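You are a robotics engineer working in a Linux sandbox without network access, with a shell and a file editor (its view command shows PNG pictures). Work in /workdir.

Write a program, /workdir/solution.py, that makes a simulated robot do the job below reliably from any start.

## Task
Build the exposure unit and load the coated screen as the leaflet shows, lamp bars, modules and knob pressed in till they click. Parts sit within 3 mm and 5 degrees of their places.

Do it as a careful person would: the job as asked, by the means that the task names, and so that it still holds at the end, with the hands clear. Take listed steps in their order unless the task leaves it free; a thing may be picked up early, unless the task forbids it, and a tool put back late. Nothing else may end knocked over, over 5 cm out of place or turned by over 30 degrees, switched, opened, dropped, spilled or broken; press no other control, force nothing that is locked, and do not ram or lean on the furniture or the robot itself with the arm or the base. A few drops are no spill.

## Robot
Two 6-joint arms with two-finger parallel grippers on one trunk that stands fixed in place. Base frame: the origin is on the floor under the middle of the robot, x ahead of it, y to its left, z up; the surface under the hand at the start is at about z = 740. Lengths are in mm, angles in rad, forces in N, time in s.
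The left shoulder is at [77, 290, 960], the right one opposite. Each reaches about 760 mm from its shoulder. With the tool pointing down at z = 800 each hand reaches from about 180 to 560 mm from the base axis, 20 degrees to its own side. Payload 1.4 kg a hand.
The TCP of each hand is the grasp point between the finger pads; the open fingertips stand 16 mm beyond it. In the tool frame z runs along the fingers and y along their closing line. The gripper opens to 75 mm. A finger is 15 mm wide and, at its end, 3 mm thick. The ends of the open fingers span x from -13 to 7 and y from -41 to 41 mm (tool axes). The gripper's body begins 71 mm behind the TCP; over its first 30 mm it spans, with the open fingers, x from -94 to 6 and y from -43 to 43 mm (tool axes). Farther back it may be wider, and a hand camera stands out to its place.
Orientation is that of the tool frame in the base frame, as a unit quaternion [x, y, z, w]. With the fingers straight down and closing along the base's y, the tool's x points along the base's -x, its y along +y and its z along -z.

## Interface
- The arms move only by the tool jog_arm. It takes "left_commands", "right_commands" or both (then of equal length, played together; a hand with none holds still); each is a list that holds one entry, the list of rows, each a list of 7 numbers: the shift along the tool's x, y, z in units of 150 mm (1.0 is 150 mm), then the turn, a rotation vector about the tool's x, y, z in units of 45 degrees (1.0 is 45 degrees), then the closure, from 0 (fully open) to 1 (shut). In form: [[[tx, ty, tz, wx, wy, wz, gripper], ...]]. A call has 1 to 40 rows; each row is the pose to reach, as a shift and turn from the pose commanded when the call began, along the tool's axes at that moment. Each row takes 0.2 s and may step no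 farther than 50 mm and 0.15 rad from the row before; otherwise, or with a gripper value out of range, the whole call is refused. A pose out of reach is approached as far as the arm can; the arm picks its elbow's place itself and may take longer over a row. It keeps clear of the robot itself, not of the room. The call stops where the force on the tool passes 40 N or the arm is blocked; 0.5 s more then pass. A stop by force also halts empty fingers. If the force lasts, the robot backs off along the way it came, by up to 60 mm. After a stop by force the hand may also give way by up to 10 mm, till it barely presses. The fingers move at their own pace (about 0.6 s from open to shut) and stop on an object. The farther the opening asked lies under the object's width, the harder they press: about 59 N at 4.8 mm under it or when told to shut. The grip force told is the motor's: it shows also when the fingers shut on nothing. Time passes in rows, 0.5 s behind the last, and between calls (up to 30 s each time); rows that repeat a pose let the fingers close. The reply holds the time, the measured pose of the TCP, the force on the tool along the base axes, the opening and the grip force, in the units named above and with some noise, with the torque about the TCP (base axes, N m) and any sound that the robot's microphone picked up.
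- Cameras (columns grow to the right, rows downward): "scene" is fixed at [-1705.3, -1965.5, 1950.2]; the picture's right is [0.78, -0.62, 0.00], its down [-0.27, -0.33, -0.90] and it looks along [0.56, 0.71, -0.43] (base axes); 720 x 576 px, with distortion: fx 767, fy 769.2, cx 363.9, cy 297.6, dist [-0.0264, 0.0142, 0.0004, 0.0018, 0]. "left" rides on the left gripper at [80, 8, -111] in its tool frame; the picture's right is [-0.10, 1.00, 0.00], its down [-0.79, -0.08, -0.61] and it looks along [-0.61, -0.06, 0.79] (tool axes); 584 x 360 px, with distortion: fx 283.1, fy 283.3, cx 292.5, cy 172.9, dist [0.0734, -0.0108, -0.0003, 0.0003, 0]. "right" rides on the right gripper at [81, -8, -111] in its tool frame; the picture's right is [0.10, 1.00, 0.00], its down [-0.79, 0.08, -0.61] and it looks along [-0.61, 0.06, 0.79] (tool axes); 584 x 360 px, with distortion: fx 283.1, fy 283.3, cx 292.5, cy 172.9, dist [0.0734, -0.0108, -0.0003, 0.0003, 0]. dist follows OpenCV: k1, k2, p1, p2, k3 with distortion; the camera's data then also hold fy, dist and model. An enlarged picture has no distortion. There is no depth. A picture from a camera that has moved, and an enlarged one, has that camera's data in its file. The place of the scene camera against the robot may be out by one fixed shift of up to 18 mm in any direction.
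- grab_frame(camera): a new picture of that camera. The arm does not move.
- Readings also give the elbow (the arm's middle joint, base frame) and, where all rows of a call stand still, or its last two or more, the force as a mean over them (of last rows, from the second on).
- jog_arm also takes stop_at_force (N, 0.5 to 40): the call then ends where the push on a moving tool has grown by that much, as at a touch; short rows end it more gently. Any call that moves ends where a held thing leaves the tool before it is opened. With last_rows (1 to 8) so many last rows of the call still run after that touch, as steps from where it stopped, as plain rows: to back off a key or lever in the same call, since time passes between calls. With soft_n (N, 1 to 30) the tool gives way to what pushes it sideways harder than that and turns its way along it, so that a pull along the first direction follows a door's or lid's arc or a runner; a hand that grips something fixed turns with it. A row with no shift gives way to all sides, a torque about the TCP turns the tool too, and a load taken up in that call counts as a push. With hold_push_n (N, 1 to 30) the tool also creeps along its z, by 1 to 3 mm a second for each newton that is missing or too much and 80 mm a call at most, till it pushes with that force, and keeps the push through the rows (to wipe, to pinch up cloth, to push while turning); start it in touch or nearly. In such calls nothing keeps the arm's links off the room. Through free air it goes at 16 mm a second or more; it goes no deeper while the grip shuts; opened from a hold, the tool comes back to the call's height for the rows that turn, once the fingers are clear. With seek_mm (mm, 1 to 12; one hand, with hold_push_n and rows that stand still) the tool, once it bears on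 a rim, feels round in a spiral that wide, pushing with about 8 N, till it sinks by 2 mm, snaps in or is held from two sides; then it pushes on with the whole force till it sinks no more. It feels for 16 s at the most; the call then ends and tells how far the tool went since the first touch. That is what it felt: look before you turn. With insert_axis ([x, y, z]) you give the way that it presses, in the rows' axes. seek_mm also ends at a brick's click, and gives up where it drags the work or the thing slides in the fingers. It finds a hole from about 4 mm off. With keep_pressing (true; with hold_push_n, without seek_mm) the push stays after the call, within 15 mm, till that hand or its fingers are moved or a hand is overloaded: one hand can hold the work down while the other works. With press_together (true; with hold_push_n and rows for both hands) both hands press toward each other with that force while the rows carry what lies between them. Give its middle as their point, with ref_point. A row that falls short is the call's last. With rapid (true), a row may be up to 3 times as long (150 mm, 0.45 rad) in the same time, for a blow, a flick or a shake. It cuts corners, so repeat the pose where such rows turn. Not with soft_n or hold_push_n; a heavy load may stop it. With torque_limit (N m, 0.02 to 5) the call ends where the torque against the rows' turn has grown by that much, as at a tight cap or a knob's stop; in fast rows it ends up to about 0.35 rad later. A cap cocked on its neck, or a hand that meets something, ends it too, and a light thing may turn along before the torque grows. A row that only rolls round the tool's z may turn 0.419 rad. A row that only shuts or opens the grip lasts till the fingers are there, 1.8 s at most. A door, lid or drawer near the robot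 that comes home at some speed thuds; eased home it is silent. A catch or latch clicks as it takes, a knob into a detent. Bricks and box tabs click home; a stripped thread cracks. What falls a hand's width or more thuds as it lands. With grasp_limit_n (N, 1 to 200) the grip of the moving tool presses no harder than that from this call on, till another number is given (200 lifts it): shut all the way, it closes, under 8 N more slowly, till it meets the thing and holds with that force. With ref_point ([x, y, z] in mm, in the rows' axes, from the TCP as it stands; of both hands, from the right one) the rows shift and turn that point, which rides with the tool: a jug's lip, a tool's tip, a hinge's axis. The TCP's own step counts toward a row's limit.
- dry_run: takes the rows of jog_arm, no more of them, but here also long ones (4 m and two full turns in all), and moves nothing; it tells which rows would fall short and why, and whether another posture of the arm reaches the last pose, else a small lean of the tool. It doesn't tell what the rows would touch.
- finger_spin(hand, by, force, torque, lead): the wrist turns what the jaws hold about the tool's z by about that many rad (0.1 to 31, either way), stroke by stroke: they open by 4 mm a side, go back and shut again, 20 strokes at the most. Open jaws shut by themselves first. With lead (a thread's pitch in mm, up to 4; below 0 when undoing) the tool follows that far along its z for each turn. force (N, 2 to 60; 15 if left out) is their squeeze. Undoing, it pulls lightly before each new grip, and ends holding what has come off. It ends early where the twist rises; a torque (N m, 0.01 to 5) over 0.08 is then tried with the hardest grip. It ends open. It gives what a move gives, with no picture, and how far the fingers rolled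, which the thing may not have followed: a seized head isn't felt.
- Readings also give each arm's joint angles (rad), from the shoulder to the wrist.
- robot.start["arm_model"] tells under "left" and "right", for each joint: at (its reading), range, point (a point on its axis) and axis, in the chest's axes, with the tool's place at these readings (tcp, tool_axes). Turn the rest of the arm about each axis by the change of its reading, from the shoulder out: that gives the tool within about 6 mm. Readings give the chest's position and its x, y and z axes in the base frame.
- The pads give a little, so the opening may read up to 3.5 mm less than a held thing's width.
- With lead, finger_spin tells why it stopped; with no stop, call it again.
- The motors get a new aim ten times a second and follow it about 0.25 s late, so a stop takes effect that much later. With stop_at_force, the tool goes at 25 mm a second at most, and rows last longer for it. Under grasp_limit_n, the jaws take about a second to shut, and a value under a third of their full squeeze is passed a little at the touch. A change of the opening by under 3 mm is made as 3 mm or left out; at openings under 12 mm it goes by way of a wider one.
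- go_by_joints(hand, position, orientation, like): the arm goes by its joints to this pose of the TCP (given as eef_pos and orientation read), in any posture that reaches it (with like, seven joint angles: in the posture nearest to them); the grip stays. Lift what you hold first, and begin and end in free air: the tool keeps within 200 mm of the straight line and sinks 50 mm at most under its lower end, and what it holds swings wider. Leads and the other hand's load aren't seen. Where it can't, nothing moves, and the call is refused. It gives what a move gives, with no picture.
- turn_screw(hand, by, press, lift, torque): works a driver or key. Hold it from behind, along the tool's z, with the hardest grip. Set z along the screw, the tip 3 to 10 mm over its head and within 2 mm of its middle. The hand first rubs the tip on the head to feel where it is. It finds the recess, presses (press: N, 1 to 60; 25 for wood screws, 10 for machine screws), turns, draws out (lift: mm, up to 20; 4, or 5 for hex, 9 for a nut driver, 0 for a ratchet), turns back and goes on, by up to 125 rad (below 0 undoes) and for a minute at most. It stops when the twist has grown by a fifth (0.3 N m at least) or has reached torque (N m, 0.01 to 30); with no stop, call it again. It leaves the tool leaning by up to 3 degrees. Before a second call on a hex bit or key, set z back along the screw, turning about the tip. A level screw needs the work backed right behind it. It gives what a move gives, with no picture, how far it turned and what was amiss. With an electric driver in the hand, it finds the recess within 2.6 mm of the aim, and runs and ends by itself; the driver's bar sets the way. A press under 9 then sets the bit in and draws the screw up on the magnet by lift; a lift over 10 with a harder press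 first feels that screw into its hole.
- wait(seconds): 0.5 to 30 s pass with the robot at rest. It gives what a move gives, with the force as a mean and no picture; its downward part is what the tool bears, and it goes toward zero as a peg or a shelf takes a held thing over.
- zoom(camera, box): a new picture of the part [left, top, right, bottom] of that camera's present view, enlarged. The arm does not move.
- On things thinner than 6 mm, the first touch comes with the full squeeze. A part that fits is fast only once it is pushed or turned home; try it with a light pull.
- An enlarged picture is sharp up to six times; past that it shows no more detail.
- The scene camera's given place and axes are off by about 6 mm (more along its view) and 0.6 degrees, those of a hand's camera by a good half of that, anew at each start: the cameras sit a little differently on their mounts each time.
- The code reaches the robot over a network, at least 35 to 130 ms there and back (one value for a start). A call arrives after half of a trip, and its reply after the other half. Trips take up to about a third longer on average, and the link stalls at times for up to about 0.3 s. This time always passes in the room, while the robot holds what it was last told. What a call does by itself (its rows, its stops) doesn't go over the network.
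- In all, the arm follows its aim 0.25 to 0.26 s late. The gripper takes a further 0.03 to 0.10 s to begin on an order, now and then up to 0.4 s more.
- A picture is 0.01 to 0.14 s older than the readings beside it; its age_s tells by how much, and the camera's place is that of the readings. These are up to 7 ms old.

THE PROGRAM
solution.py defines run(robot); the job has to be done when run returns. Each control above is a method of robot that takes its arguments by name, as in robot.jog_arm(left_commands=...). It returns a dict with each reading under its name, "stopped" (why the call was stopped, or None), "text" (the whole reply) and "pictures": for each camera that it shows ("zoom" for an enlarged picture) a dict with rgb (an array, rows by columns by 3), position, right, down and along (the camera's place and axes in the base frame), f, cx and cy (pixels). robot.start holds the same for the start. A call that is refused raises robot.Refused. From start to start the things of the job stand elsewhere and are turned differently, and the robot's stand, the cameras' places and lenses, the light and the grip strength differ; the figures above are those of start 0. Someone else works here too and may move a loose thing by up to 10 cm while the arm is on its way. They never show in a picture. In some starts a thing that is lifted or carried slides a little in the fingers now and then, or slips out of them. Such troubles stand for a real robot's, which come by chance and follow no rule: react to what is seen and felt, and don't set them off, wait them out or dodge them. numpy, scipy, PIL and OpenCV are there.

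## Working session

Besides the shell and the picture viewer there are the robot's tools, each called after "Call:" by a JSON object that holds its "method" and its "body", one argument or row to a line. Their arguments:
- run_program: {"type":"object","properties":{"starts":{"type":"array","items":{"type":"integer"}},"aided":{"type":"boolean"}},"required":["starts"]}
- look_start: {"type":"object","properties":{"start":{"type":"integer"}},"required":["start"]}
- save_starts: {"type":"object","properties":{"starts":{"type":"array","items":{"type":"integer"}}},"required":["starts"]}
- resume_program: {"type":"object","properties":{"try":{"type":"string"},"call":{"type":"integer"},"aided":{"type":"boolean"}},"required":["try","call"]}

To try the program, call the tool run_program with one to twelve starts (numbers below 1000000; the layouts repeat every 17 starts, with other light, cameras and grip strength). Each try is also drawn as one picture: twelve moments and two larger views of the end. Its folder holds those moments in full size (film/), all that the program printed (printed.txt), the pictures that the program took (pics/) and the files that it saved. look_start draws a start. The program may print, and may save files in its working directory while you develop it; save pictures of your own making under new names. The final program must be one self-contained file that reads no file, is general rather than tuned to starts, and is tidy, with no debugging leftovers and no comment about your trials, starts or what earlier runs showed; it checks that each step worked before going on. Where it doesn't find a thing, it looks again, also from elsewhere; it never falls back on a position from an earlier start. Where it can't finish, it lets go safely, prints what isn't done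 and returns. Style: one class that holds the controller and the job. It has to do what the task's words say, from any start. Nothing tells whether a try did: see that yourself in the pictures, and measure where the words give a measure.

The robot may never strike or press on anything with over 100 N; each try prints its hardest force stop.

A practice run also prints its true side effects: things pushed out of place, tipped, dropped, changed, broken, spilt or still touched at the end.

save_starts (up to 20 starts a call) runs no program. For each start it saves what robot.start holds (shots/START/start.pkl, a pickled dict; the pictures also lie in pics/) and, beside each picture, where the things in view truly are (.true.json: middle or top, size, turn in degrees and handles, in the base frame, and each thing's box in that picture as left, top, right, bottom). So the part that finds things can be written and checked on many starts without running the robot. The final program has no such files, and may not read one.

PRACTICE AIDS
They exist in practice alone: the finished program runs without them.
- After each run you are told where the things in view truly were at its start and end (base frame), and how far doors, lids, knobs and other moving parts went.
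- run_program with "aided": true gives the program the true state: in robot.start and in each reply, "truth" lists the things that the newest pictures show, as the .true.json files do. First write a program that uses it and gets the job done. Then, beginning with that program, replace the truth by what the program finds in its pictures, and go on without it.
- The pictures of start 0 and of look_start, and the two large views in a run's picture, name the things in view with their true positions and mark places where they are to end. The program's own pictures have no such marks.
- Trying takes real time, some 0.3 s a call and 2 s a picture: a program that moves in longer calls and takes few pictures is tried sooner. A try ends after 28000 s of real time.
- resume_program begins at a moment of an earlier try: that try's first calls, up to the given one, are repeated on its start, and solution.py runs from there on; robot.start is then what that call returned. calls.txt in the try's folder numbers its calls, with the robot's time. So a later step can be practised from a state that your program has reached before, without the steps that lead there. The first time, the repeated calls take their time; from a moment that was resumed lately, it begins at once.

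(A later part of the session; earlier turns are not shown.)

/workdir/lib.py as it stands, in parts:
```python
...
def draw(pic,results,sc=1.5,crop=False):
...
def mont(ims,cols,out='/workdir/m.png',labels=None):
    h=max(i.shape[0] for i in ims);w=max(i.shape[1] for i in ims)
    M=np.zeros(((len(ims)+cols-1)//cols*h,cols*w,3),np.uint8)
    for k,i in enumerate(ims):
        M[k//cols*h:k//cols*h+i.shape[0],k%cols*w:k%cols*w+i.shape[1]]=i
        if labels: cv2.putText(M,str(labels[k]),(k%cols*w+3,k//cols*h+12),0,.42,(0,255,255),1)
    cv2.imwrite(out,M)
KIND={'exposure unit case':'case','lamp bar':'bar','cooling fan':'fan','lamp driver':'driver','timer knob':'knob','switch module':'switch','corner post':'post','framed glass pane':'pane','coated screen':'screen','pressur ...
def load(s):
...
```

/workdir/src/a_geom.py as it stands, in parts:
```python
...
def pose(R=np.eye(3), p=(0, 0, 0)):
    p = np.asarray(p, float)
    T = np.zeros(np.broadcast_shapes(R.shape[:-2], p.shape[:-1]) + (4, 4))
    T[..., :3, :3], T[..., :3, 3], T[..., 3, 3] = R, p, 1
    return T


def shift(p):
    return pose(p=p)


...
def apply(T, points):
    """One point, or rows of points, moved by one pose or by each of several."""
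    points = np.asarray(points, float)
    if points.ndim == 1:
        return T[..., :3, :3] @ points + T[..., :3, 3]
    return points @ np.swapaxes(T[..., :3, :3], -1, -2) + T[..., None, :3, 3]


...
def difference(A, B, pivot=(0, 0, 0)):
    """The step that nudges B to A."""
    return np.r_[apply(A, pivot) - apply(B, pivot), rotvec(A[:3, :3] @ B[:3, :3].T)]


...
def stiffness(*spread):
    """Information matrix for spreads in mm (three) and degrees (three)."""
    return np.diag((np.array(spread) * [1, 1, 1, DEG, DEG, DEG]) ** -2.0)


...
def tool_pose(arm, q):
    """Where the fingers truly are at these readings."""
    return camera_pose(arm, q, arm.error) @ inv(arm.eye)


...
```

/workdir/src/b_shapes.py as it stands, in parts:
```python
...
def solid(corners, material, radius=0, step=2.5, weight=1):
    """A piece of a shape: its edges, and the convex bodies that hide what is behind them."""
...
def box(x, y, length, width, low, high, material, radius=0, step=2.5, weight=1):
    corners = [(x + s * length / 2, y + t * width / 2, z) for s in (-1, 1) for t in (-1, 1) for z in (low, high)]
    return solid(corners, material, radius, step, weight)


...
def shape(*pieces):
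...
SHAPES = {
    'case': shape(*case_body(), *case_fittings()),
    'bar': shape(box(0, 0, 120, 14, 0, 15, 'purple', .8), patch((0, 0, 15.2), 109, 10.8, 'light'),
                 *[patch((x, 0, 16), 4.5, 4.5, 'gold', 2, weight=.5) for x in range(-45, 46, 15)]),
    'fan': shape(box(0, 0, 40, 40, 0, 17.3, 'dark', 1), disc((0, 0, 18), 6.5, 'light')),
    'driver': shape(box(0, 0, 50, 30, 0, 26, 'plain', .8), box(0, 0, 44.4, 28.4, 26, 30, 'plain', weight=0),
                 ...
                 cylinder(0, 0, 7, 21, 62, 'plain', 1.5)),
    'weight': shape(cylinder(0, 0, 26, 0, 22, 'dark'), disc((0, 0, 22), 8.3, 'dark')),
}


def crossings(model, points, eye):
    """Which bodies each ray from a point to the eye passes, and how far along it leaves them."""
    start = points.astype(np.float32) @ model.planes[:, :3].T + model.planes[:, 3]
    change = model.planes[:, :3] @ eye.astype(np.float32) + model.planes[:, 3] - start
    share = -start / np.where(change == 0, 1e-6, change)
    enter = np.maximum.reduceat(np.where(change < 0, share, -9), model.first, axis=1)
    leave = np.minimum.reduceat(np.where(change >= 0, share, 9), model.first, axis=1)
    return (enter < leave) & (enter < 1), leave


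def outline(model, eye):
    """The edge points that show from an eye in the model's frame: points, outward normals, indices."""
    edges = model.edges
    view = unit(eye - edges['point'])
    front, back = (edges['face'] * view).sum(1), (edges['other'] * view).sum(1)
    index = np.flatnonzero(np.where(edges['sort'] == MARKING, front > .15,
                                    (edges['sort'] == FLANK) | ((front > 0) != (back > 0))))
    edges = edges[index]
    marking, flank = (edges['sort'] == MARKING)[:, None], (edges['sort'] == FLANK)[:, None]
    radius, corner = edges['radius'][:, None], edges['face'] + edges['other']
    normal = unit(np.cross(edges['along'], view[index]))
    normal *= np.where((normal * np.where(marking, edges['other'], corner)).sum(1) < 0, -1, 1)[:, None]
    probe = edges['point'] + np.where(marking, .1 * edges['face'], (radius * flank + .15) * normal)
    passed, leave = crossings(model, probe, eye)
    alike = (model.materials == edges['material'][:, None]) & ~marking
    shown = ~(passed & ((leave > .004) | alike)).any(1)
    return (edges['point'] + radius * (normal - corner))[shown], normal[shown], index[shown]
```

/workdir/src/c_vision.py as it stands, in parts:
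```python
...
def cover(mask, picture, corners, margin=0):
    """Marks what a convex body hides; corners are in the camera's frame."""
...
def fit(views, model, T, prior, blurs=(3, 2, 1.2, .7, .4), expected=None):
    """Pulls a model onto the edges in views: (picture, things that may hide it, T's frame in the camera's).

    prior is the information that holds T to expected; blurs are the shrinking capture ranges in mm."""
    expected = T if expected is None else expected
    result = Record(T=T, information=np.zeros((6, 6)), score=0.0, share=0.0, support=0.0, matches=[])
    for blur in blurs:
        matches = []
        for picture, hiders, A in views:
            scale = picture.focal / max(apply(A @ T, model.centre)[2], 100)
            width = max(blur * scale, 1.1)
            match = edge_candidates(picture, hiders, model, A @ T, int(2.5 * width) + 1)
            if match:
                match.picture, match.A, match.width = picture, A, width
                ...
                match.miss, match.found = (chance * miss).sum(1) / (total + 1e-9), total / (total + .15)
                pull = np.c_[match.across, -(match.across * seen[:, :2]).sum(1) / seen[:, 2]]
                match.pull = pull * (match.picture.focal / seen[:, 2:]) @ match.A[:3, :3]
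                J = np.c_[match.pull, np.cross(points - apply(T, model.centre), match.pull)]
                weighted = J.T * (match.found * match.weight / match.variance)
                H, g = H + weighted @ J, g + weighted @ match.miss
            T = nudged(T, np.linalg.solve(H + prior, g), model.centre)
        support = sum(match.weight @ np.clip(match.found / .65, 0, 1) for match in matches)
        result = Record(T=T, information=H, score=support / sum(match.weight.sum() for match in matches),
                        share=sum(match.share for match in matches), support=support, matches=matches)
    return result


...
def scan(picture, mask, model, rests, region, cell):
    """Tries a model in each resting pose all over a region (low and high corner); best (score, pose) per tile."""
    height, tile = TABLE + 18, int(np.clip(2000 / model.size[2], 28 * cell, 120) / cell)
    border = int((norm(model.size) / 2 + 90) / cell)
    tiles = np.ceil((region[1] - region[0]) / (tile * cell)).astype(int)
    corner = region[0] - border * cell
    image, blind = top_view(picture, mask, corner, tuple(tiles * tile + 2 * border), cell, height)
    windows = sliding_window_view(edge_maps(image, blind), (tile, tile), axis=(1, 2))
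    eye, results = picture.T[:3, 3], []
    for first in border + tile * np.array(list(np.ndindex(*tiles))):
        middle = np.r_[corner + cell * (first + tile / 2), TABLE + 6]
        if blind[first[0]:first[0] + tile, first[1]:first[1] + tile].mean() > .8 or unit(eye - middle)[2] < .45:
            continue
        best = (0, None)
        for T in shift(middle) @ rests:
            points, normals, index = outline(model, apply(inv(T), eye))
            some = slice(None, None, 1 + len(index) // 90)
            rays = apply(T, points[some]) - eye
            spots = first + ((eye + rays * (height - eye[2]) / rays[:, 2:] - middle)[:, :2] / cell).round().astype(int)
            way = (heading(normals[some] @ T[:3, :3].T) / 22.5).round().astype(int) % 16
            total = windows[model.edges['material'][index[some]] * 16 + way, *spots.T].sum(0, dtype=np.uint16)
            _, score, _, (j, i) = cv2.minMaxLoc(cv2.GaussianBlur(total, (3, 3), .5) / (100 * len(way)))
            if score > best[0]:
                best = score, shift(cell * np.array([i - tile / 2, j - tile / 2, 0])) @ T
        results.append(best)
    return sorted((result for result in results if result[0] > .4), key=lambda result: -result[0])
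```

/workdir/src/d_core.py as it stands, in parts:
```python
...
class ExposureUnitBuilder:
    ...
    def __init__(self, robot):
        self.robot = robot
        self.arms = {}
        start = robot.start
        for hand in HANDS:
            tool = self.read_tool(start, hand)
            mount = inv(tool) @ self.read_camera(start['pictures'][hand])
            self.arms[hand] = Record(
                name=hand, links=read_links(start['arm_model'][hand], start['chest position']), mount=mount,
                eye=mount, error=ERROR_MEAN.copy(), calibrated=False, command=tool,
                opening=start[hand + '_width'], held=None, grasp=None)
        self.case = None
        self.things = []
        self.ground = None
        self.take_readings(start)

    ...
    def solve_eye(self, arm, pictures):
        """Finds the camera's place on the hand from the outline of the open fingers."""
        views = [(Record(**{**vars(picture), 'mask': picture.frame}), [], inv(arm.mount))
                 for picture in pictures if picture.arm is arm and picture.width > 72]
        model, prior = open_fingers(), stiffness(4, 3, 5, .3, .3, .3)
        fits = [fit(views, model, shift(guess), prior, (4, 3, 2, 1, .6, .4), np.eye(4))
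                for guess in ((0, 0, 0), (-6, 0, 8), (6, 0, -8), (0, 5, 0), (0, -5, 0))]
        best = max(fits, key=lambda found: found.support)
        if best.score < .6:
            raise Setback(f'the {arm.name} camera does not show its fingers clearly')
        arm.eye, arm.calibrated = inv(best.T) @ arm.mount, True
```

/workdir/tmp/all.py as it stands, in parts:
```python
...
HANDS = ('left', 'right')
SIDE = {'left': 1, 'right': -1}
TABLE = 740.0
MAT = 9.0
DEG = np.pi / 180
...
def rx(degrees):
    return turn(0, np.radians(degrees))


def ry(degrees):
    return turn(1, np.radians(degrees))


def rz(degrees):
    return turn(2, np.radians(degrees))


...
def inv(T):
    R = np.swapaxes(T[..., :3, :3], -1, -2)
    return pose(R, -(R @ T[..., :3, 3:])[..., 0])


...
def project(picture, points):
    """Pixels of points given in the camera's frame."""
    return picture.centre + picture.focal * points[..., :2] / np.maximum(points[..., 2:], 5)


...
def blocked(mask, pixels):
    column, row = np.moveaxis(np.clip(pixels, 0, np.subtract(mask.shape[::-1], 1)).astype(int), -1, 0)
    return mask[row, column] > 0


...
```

View /workdir/m.png

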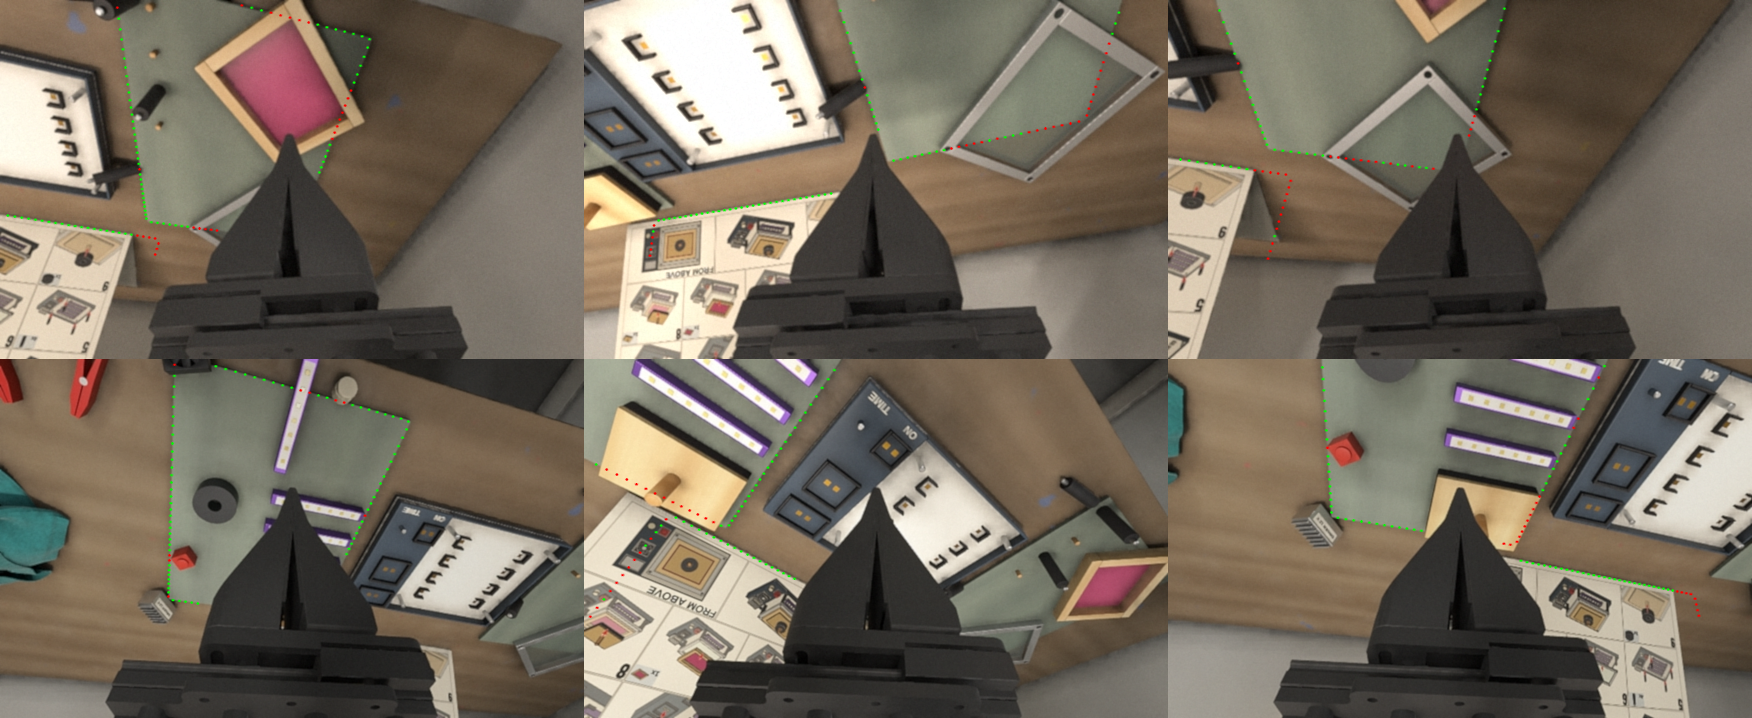

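```bash
cd /workdir && python3 - <<'E'
p='src/b_shapes.py';s=open(p).read()
s=s.replace('''8.3, 'dark')),
}
''','''8.3, 'dark')),
    'mat': shape(box(0, 0, 350, 250, 0, MAT, 'green', 0, 10)),
    'leaflet': shape(solid([ry(26) @ (x, y, z) for x in (0, 3) for y in (-211, 211) for z in (4, 300)], 'light', 0, 10),
                     solid([(x, y, z) for x, z in ((6, 0), (140, 0), (140, 270)) for y in (-205, 205)], 'plain',
                           weight=0)),
}

# Per kind: how many, the turn after which it looks the same (0: round), and the other ways it may lie.
PARTS = {
    'screen': Record(count=1, period=180, lying=[]),
    'pad': Record(count=1, period=180, lying=[]),
    'bar': Record(count=4, period=180, lying=[rx(90)]),
    'pane': Record(count=1, period=180, lying=[]),
    'weight': Record(count=1, period=0, lying=[]),
    'fan': Record(count=1, period=90, lying=[]),
    'switch': Record(count=1, period=90, lying=[rx(90)]),
    'post': Record(count=4, period=0, lying=[rx(90), rx(52), rx(36)]),
    'driver': Record(count=1, period=180, lying=[]),
    'knob': Record(count=1, period=0, lying=[rx(90)]),
}


def resting(model, R):
    """Poses with these turns that have the model's middle over the origin and its lowest point level with it."""
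    T = pose(R, -R @ model.centre)
    T[..., 2, 3] -= apply(T, model.corners)[..., 2].min(-1)
    return T


def rests(kind, cell):
    """Every way that a part may lie, turned in steps that move its corners by about two cells."""
    model, part = SHAPES[kind], PARTS[kind]
    step = min(15, 4 * cell / norm(model.size) / DEG)
    turns = [rz(np.arange(0, part.period or 1, step))] + [rz(np.arange(0, 360, step)) @ R for R in part.lying]
    return resting(model, np.concatenate(turns))
''')
open(p,'w').write(s)
p='src/c_vision.py';s=open(p).read()
s=s.replace("support=0.0, matches=[])","merit=0.0, matches=[])")
s=s.replace('''        result = Record(T=T, information=H, score=support / sum(match.weight.sum() for match in matches),
                        share=sum(match.share for match in matches), support=support, matches=matches)''','''        sought = sum(match.weight.sum() for match in matches)
        result = Record(T=T, information=H, score=support / sought, merit=support - .6 * sought,
                        share=sum(match.share for match in matches), matches=matches)''')
open(p,'w').write(s)
p='src/d_core.py';s=open(p).read()
s=s.replace('found.support','found.merit').replace("        self.ground = None\n","        self.fixtures = []\n")
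open(p,'w').write(s)
E
cat > src/e_find.py <<'E'
    # ------------------------------------------------------------ finding things

    def place_of(self, thing):
        """A thing's pose, whether it lies loose, sits in the case or rides in a hand."""
        for arm in self.arms.values():
            if arm.held is thing:
                return tool_pose(arm, arm.q) @ arm.grasp
        return thing.T if thing.seat is None else self.case.T @ thing.seat

    def views(self, pictures, kind, T, skip=None, frame=np.eye(4)):
        """The pictures as views for fitting a model at T, each with the known things that may hide it."""
        model, views = SHAPES[kind], []
        others = [(SHAPES[thing.kind], self.place_of(thing)) for thing in [self.case, *self.things] if thing is not skip]
        for picture in pictures:
            eye, hiders = picture.T[:3, 3], []
            ray = apply(T, model.centre) - eye
            for other, where in others:
                middle = apply(where, other.centre) - eye
                aside = norm(middle - ray * np.clip(middle @ ray / (ray @ ray), 0, 1))
                if aside < (norm(model.size) + norm(other.size)) / 2:
                    hiders.append((other, inv(where) @ picture.T))
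            views.append((picture, hiders, inv(picture.T) @ frame))
        return views

    def find_fixtures(self, pictures):
        """The two mats and the leaflet, which the hands and the case have to keep clear of."""
        flat, y = stiffness(50, 50, .1, .05, .05, 10), self.case.T[1, 3]
        views = [(picture, [], inv(picture.T)) for picture in pictures]
        trials = [('leaflet', (25, 12, 8, 4, 2), [shift((x, y + side, TABLE)) for x in (660, 710, 760)
                                                  for side in (-70, 0, 70)])]
        for hand in HANDS:
            region = np.array([[360, -115], [590, 115]]) + [0, y + 290 * SIDE[hand]]
            turns = pose(rz(np.arange(-15, 16, 3)), -6 * Z)
            trials.append(('mat', (8, 4, 2), [T for picture in pictures if picture.arm.name == hand for _, T in
                                              scan(picture, picture.mask, SHAPES['mat'], turns, region, 5)[:1]]))
        for kind, blurs, guesses in trials:
            fits = [fit(views, SHAPES[kind], T, flat, blurs) for T in guesses]
            best = max(fits, key=lambda found: found.score * min(found.share, 1.5), default=None)
            if best and best.score > .4:
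                self.fixtures.append(Record(kind=kind, T=best.T, seat=None))

    def unexplained(self, picture, skip):
        """The picture's mask, with the known things covered too."""
        mask = picture.mask.copy()
        for thing in self.things:
            if thing is not skip:
                for body in SHAPES[thing.kind].bodies:
                    cover(mask, picture, apply(inv(picture.T) @ self.place_of(thing), body.corners))
        return mask

    def search(self, pictures, kind, region, skip=None):
        """Fits of a kind of part anywhere in a region, the likeliest first and none on top of another."""
        model = SHAPES[kind]
        cell = 3.5 if model.size[1] > 80 else 2
        guesses = [guess for picture in pictures for guess in
                   scan(picture, self.unexplained(picture, skip), model, rests(kind, cell), region, cell)[:2 + PARTS[kind].count * 2]]
        prior, fits = stiffness(10, 10, 5, 10, 10, 15), []
        for _, T in sorted(guesses, key=lambda guess: -guess[0])[:10 + 8 * PARTS[kind].count]:
            fits.append(fit(self.views(pictures, kind, T, skip), model, T, prior, (6, 4, 3, 2, 1.3)))
        kept = []
        for found in sorted(fits, key=lambda found: -found.merit):
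            if all(norm(difference(found.T, other.T, model.centre)[:3]) > 22 for other in kept):
                kept.append(found)
        return kept

E
cat > t3.py <<'E'
from lib import *
ims=[];lab=[]
for s in map(int,sys.argv[2:]):
    B,P,truth=load(s);S=[p for p in P if p.kind=='survey'];c=[t for t in truth if 'case' in t['name']][0];off=B.case.T[:3,3]+19*Z-c['centre']
    B.find_fixtures(S);print('==',s,off,[(f.kind,f.T[:2,3].round()) for f in B.fixtures][:1])
    for kind,part in PARTS.items():
        t=time.time();h='left' if kind in('screen','pane','post') else 'right';y=B.case.T[1,3]
        reg=np.array([[230,y-100],[770,y+500]]) if h=='left' else np.array([[230,y-520],[770,y+20]])
        F=B.search([p for p in S if p.arm.name==h],kind,reg);o=[]
        for n,f in enumerate(F[:part.count+1]):
            ce=apply(f.T,SHAPES[kind].centre);tr=min([t for t in truth if KIND.get(t['name'])==kind],key=lambda t:norm(ce-off-t['centre']),default=None)
            e=norm(ce-off-tr['centre']) if tr else -1
            o.append('%s%.2f/%.1f/%d e%d'%('|| '*(n==part.count),f.score,f.share,f.merit,e)+(' T%d:%d'%(np.degrees(np.arccos(f.T[2,2])),tr['tilt'] if tr else -1) if n<part.count else ''))
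            if n<part.count:
                B.things.append(Record(kind=kind,T=f.T,seat=None))
                if e>15 or e<0 or kind in('knob','driver'):ims.append(draw(max(f.matches,key=lambda m:m.share).picture,[f],4,200));lab.append(f'{s} {kind}')
        print(kind,'%.0fs'%(time.time()-t),'  '.join(o))
mont(ims,8,sys.argv[1],lab)
E
python3 t3.py m.png 0 1 5 > tmp/o1 & python3 t3.py m2.png 6 13 14 >tmp/o2; wait; cat tmp/o1 tmp/o2
```

```text
== 0 [1.03 3.71 0.  ] [('leaflet', array([662., -17.]))]
screen 2s 0.62/1.7/8 e1 T1:0  || 0.06/2.0/-293 e500
pad 2s 0.97/4.6/289 e3 T1:0  || 0.80/2.1/77 e165
bar 4s 0.80/4.8/237 e2 T0:0  0.80/4.1/194 e1 T0:0  0.78/3.2/140 e1 T3:0  0.72/2.2/66 e2 T1:0  || 0.69/1.5/16 e199
pane 3s 0.90/3.0/290 e1 T0:0  || 0.71/1.5/52 e471
weight 1s 0.99/3.3/129 e3 T0:0  || 0.75/2.9/40 e392
fan 1s 0.80/2.6/49 e529 T21:17  || 0.95/1.1/35 e3
switch 2s 1.00/3.4/80 e5 T94:0  || 0.77/1.4/16 e239
post 11s 0.95/3.0/85 e4 T0:0  0.78/4.7/65 e3 T49:51  0.99/1.9/55 e2 T79:90  0.81/2.7/45 e70 T28:90  || 0.88/2.3/45 e77
driver 3s 0.74/2.5/61 e4 T31:16  || 0.59/1.0/-2 e372
knob 2s 0.96/2.0/30 e-1 T1:-1  || 1.00/1.5/26 e-1
== 1 [-4.03  2.04  0.  ] [('leaflet', array([688.,  41.]))]
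screen 2s 0.84/2.5/175 e1 T0:0
pad 2s 0.94/4.8/288 e2 T1:0  || 0.76/2.2/65 e150
bar 5s 0.80/4.9/235 e2 T1:0  1.00/2.4/115 e4 T89:90  0.77/2.6/107 e2 T1:0  0.68/1.4/12 e129 T74:90  || 0.62/2.7/6 e37
pane 3s 0.92/3.1/320 e0 T0:0  || 0.68/2.8/77 e280
weight 1s 0.97/3.0/115 e4 T15:16  || 0.72/2.3/29 e336
fan 1s 1.00/2.7/102 e3 T2:0  || 0.77/3.2/50 e286
switch 2s 0.96/4.5/101 e2 T96:0  || 0.77/0.9/9 e295
post 12s 0.99/5.0/154 e0 T0:0  0.99/3.0/96 e0 T0:0  0.91/4.1/94 e1 T90:90  0.91/2.5/63 e170 T58:0  || 0.92/2.2/57 e229
driver 3s 0.73/0.8/18 e486 T24:0  || 0.57/1.7/-10 e248
knob 2s 0.98/3.0/49 e-1 T39:-1  || 1.00/2.0/33 e-1
== 5 [-9.94  6.02  0.  ] [('leaflet', array([722., 184.]))]
screen 2s 0.69/1.9/47 e3 T1:0  || 0.27/2.1/-193 e511
pad 2s 0.99/3.6/251 e4 T0:0  || 0.67/0.9/10 e220
bar 4s 0.83/4.1/226 e3 T2:0  0.75/4.1/145 e3 T0:0  0.98/2.4/108 e8 T72:90  0.78/2.1/95 e4 T0:0  || 0.27/0.9/-37 e217
pane 3s 0.89/1.5/138 e4 T0:0  || 0.67/3.0/71 e454
weight 1s 0.92/3.9/129 e6 T20:20  || 0.63/3.1/8 e229
fan 1s 0.90/3.0/84 e7 T14:18  || 0.94/2.0/63 e244
switch 2s 0.96/5.0/138 e6 T4:0  || 0.79/2.2/27 e238
post 10s 0.94/2.4/65 e2 T0:0  0.92/2.0/52 e9 T5:0  0.87/1.8/40 e124 T55:0  0.76/3.0/37 e264 T41:0  || 0.98/1.1/34 e91
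driver 2s 0.67/1.1/15 e245 T14:19  || 0.68/1.0/13 e196
knob 2s 0.94/5.1/75 e6 T127:90  || 0.79/1.6/12 e222
== 6 [ 2.99 -7.36  0.  ] [('leaflet', array([ 739., -107.]))]
screen 2s 0.88/3.2/255 e5 T0:0
pad 2s 0.99/3.4/226 e2 T1:0  || 0.73/1.3/29 e207
bar 4s 0.82/4.5/237 e0 T1:0  0.80/4.5/223 e1 T0:0  0.81/2.8/143 e2 T1:0  0.77/2.5/104 e1 T1:0  || 0.73/1.8/27 e219
pane 3s 0.95/3.9/442 e4 T0:0  || 0.75/2.8/135 e236
weight 1s 1.00/2.8/114 e2 T1:0  || 0.71/2.8/32 e316
fan 1s 1.00/2.7/102 e1 T2:0  || 0.81/2.2/44 e318
switch 2s 1.00/1.9/43 e2 T98:0  || 0.86/1.9/30 e93
post 12s 0.94/3.0/84 e6 T0:0  0.84/3.2/63 e85 T61:37  0.86/2.8/60 e57 T68:37  0.92/2.3/59 e166 T52:52  || 0.95/2.0/56 e168
driver 3s 0.75/3.0/84 e2 T11:0  || 0.87/0.9/41 e194
knob 2s 0.86/2.6/29 e-1 T87:-1  || 1.00/1.5/25 e-1
== 13 [-0.76 -4.19  0.  ] [('leaflet', array([676.,  24.]))]
screen 2s 0.71/1.8/55 e4 T0:0  || 0.47/2.0/-70 e28
pad 2s 0.88/3.4/162 e3 T6:8  || 0.51/0.4/-6 e390
bar 4s 0.81/5.0/256 e0 T1:0  0.80/3.3/164 e1 T4:0  0.70/3.2/36 e1 T125:0  0.68/1.2/11 e167 T102:0  || 0.57/4.1/-26 e10
pane 3s 0.95/3.0/341 e3 T0:0  || 0.65/2.5/38 e353
weight 1s 0.97/2.7/103 e2 T12:18  || 0.92/2.2/57 e135
fan 1s 0.99/2.0/75 e3 T2:0  || 0.86/1.5/36 e231
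switch 2s 0.99/2.0/50 e3 T92:90  || 0.71/2.8/21 e485
post 12s 0.95/5.0/141 e1 T0:0  0.94/4.0/107 e2 T3:0  0.88/3.0/63 e5 T87:90  0.94/2.0/56 e6 T5:0  || 0.88/2.1/49 e188
driver 2s 0.69/2.0/31 e4 T25:0  || 0.66/1.8/17 e517
knob 1s 0.94/3.0/43 e-1 T26:-1  || 0.98/1.4/23 e-1
== 14 [-1.93  5.15  0.  ] [('leaflet', array([738.,   6.]))]
screen 2s 0.72/2.6/91 e4 T1:0  || 0.25/2.0/-193 e413
pad 2s 0.99/3.6/245 e4 T0:0  || 0.70/3.0/55 e235
bar 4s 0.78/4.5/200 e3 T0:0  0.78/2.9/128 e3 T2:0  0.77/2.9/121 e3 T5:0  0.75/2.9/102 e5 T1:0  || 0.72/1.7/25 e182
pane 3s 0.98/2.4/295 e4 T0:0  || 0.77/2.6/140 e337
weight 1s 0.90/3.2/100 e6 T1:0  || 0.84/3.0/69 e77
fan 1s 0.99/2.6/95 e7 T10:14  || 0.77/2.4/38 e386
switch 2s 0.98/2.1/49 e7 T96:0  || 0.79/1.9/21 e161
post 11s 0.99/3.0/94 e3 T0:0  0.82/4.1/75 e29 T54:51  0.79/5.0/68 e3 T76:48  0.95/2.4/66 e4 T5:0  || 0.82/2.8/50 e58
driver 3s 0.68/3.8/52 e4 T18:0  || 0.74/1.7/41 e459
knob 2s 1.00/2.0/34 e-1 T19:-1  || 0.81/3.7/33 e-1
```

```bash
cd /workdir && cat > t4b.py <<'E'
from lib import *
out={}
for s in map(int,sys.argv[2:]):
    B,P,truth=load(s);S=[p for p in P if p.kind=='survey'];c=[t for t in truth if 'case' in t['name']][0];off=B.case.T[:3,3]+19*Z-c['centre']
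    B.find_fixtures(S)
    extra={0:[('knob',252,-210)],1:[('knob',530,-412)],7:[('knob',385,-243)],9:[('knob',348,-180)],13:[('knob',280,-168)],14:[('knob',302,-300)],15:[('knob',330,-380)],16:[('knob',338,-368)]}.get(s,[])
    L=[(KIND[t['name']],*(off+t['centre'])[:2],t['tilt']) for t in truth if KIND.get(t['name']) in PARTS]+[(*e,None) for e in extra]
    for kind,x,y,tilt in sorted(L,key=lambda l:list(PARTS).index(l[0])):
        F=[f for f in B.search(S,kind,np.array([[x-25,y-25],[x+25,y+25]])) if norm(apply(f.T,SHAPES[kind].centre)[:2]-[x,y])<(12 if tilt is not None else 35)]
        if F:B.things.append(Record(kind=kind,T=F[0].T,seat=None,tilt=tilt))
        else:print(s,kind,'miss')
    pickle.dump((B.things,B.fixtures),open(f'tmp/th{s}.pkl','wb'))
E
python3 t4b.py x 0 1 5 6 7 & python3 t4b.py x 9 13 14 15 16; wait
cat > t6.py <<'E'
from lib import *
D={};ims=[];lab=[]
def feat(px,ref):
    l=np.log((px+6)/(ref+6));return np.stack([l.mean(-1),l[...,0]-l[...,1],l[...,2]-l[...,1]],-1)
for s in (0,1,5,6,7,9,13,14,15,16):
    B,P,truth=load(s);B.things,B.fixtures=pickle.load(open(f'tmp/th{s}.pkl','rb'))
    for h in HANDS:
        S=[p for p in P if p.kind=='survey' and p.arm.name==h];px={}
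        for p in S:
            def sil(t):
                m=0*p.mask
                for b in SHAPES[t.kind].bodies:cover(m,p,apply(inv(p.T)@t.T,b.corners))
                return m
            A=[B.case]+B.things+B.fixtures;M=[sil(t) for t in A];tot=sum(m for m,t in zip(M,A) if t.kind not in('mat','leaflet'))
            for m,t in zip(M,A):
                k=cv2.erode(m*(p.mask==0)*(tot==(t.kind not in('mat','leaflet'))),None)>0;px.setdefault(t.kind,[]).append(p.image[k])
            m=0*p.mask;cover(m,p,apply(inv(p.T),[[x,y,740] for x in(300,700) for y in np.linspace(-330,560,9)]));px.setdefault('table',[]).append(p.image[(m>0)&(sum(M)+p.mask==0)])
        ref=np.median(np.vstack(px['mat']),0);print(s,h,ref,[int(np.median(a[:,1])) for a in px['mat'] if len(a)>3000])
        for k,v in px.items():
            v=np.vstack(v)
            if len(v)>300:D.setdefault(k,[]).append(feat(v[np.random.randint(0,len(v),600)],ref))
    for t in B.things:
        if t.kind in('knob','driver','switch','fan'):
            p=min([p for p in P if not blocked(p.mask,project(p,apply(inv(p.T)@t.T,SHAPES[t.kind].corners))).any()],key=lambda p:norm(p.T[:3,3]-t.T[:3,3])/p.focal);u=project(p,apply(inv(p.T)@t.T,SHAPES[t.kind].centre))
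            ims.append((t.kind,cv2.resize(cv2.getRectSubPix(p.rgb[...,::-1].copy(),(60,60),tuple(u)),(150,150),interpolation=cv2.INTER_CUBIC),s))
ims.sort(key=lambda a:a[0]);mont([a[1] for a in ims],10,'m2.png',[a[2] for a in ims]);ims=[]
for k,v in D.items():
    v=np.vstack(v);print(k,np.percentile(v,[5,50,95],axis=0).T.ravel())
E
python3 t6.py
```

```text
1 post miss
5 post miss
5 post miss
6 post miss
16 post miss
0 left [130.34 131.6  113.53] [126, 124, 152, 145, 155, 162, 125, 127]
0 right [129.25 132.51 116.93] [138, 120, 139, 121, 133, 129, 140]Traceback (most recent call last):
  File "/workdir/t4b.py", line 9, in <module>
    F=[f for f in B.search(S,kind,np.array([[x-25,y-25],[x+25,y+25]])) if norm(apply(f.T,SHAPES[kind].centre)[:2]-[x,y])<(12 if tilt is not None else 35)]
                  ~~~~~~~~^^^^^^^^^^^^^^^^^^^^^^^^^^^^^^^^^^^^^^^^^^^^
  File "/workdir/tmp/all.py", line 742, in search
    scan(picture, self.unexplained(picture, skip), model, rests(kind, cell), region, cell)[:2 + PARTS[kind].count * 2]]
    ~~~~^^^^^^^^^^^^^^^^^^^^^^^^^^^^^^^^^^^^^^^^^^^^^^^^^^^^^^^^^^^^^^^^^^^^^^^^^^^^^^^^^^
  File "/workdir/tmp/all.py", line 559, in scan
    total = windows[model.edges['material'][index[some]] * 16 + way, *spots.T].sum(0, dtype=np.uint16)
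            ~~~~~~~^^^^^^^^^^^^^^^^^^^^^^^^^^^^^^^^^^^^^^^^^^^^^^^^^^^^^^^^^^^
IndexError: index 123 is out of bounds for axis 2 with size 123
Traceback (most recent call last):
  File "/workdir/t6.py", line 24, in <module>
    p=min([p for p in P if not blocked(p.mask,project(p,apply(inv(p.T)@t.T,SHAPES[t.kind].corners))).any()],key=lambda p:norm(p.T[:3,3]-t.T[:3,3])/p.focal);u=project(p,apply(inv(p.T)@t.T,SHAPES[t.kind].centre))
ValueError: min() iterable argument is empty
```

View /workdir/m2.png

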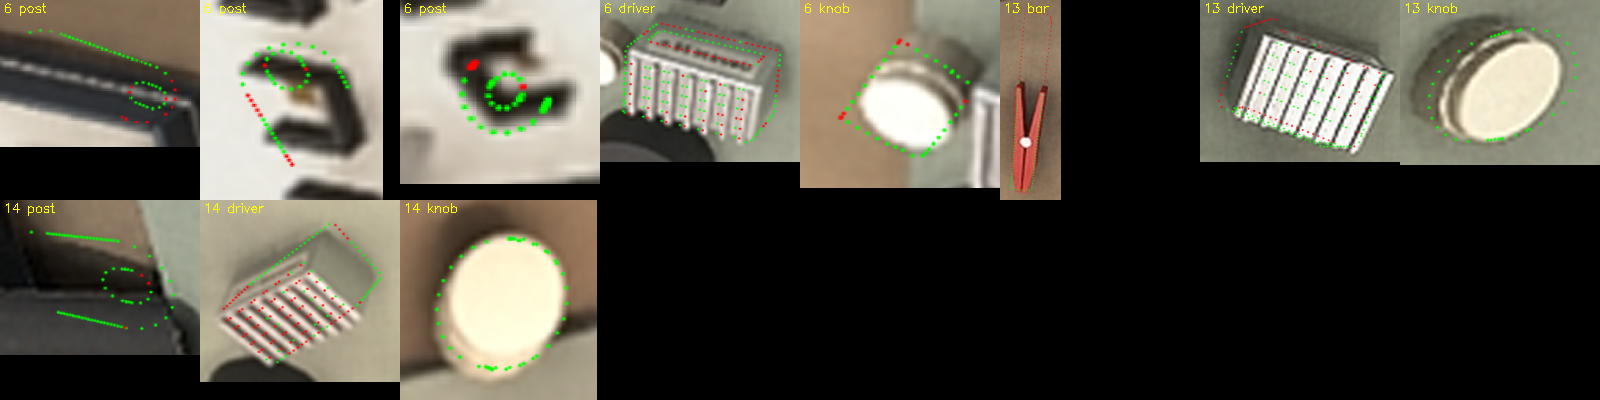

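```bash
cd /workdir && python3 - <<'E'
p='src/c_vision.py';s=open(p).read()
s=s.replace('''            spots = first + ((eye + rays * (height - eye[2]) / rays[:, 2:] - middle)[:, :2] / cell).round().astype(int)
''','''            spots = (eye + rays * (height - eye[2]) / rays[:, 2:] - middle)[:, :2] / cell
            spots = first + np.clip(spots, -border, border).round().astype(int)
''')
open(p,'w').write(s)
s=open('t6.py').read()
s=s.replace("if not blocked(p.mask,project(p,apply(inv(p.T)@t.T,SHAPES[t.kind].corners))).any()]","if not blocked(p.mask,project(p,apply(inv(p.T)@t.T,SHAPES[t.kind].centre)))]").replace(";print(s,h,ref,[int(np.median(a[:,1])) for a in px['mat'] if len(a)>3000])",";print(s,h,ref.round(),[int(np.median(a[:,1])) for a in px['mat'] if len(a)>3000])")
open('t6.py','w').write(s)
E
python3 t4b.py x 7; python3 t6.py
```

```text
0 left [130. 132. 114.] [126, 124, 152, 145, 155, 162, 125, 127]
0 right [129. 133. 117.] [138, 120, 139, 121, 133, 129, 140]
1 left [119. 121. 103.] [121, 98, 153, 133, 134, 148, 101, 128]
1 right [155. 157. 139.] [170, 144, 161, 114, 155, 149, 165]
5 left [122. 126. 111.] [107, 121, 159, 146, 120, 146, 101]
5 right [182. 182. 161.] [191, 187, 197, 185, 168, 171]
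6 left [127. 131. 114.] [127, 107, 142, 130, 137, 158, 127, 130]
6 right [158. 159. 142.] [168, 162, 168, 128, 150, 148, 157]
7 left [120. 120. 103.] [99, 109, 138, 147, 121, 132, 102]
7 right [153. 145. 119.] [155, 138, 152, 139, 138, 143]
9 left [125. 127. 109.] [113, 123, 141, 144, 127, 132, 121]
9 right [142. 146. 128.] [140, 137, 168, 141, 140, 163]
13 left [140. 143. 123.] [144, 122, 173, 154, 171, 181, 122, 141]
13 right [146. 148. 130.] [150, 139, 151, 117, 156, 143, 158]
14 left [141. 147. 130.] [150, 122, 142, 152, 167, 131, 167]
14 right [180. 172. 147.] [179, 143, 175, 165, 128, 163, 157, 170, 191]
15 left [131. 134. 121.] [140, 115, 156, 152, 146, 155, 108, 149]
15 right [165. 166. 147.] [186, 156, 168, 122, 157, 172, 162]
16 left [135. 136. 117.] [147, 127, 136, 156, 172, 124, 128]
16 right [183. 179. 156.] [187, 189, 176, 140, 160, 187, 173]
case [-1.09  0.14  0.68 -0.06  0.03  0.1   0.02  0.09  0.2 ]
screen [-0.79 -0.26  0.3   0.15  0.29  0.82 -0.24 -0.11  0.42]
pad [-1.53  0.29  0.53  0.    0.15  0.28 -0.29 -0.16  0.03]
bar [-1.01  0.02  0.65  0.01  0.13  0.43  0.01  0.29  0.74]
pane [-0.63 -0.13  0.33 -0.01  0.05  0.09 -0.01  0.06  0.08]
weight [-1.35 -0.86 -0.47 -0.02  0.04  0.13 -0.03  0.07  0.1 ]
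fan [-1.5  -0.89  0.11  0.02  0.05  0.13 -0.02  0.08  0.11]
post [-1.67 -1.19 -0.32  0.01  0.07  0.18 -0.08  0.05  0.1 ]
knob [-0.28  0.34  0.61 -0.03  0.05  0.12 -0.06  0.    0.12]
leaflet [-0.61  0.28  0.57  0.02  0.08  0.21 -0.17  0.02  0.07]
mat [-0.36  0.    0.2  -0.02  0.    0.02 -0.02  0.    0.02]
table [-0.59 -0.17  0.07  0.16  0.19  0.22 -0.14 -0.1  -0.05]
switch [-1.12 -0.41 -0.03  0.43  0.85  1.08 -0.19 -0.07  0.01]
driver [-0.4  -0.02  0.46 -0.02  0.03  0.09 -0.02  0.04  0.11]
```

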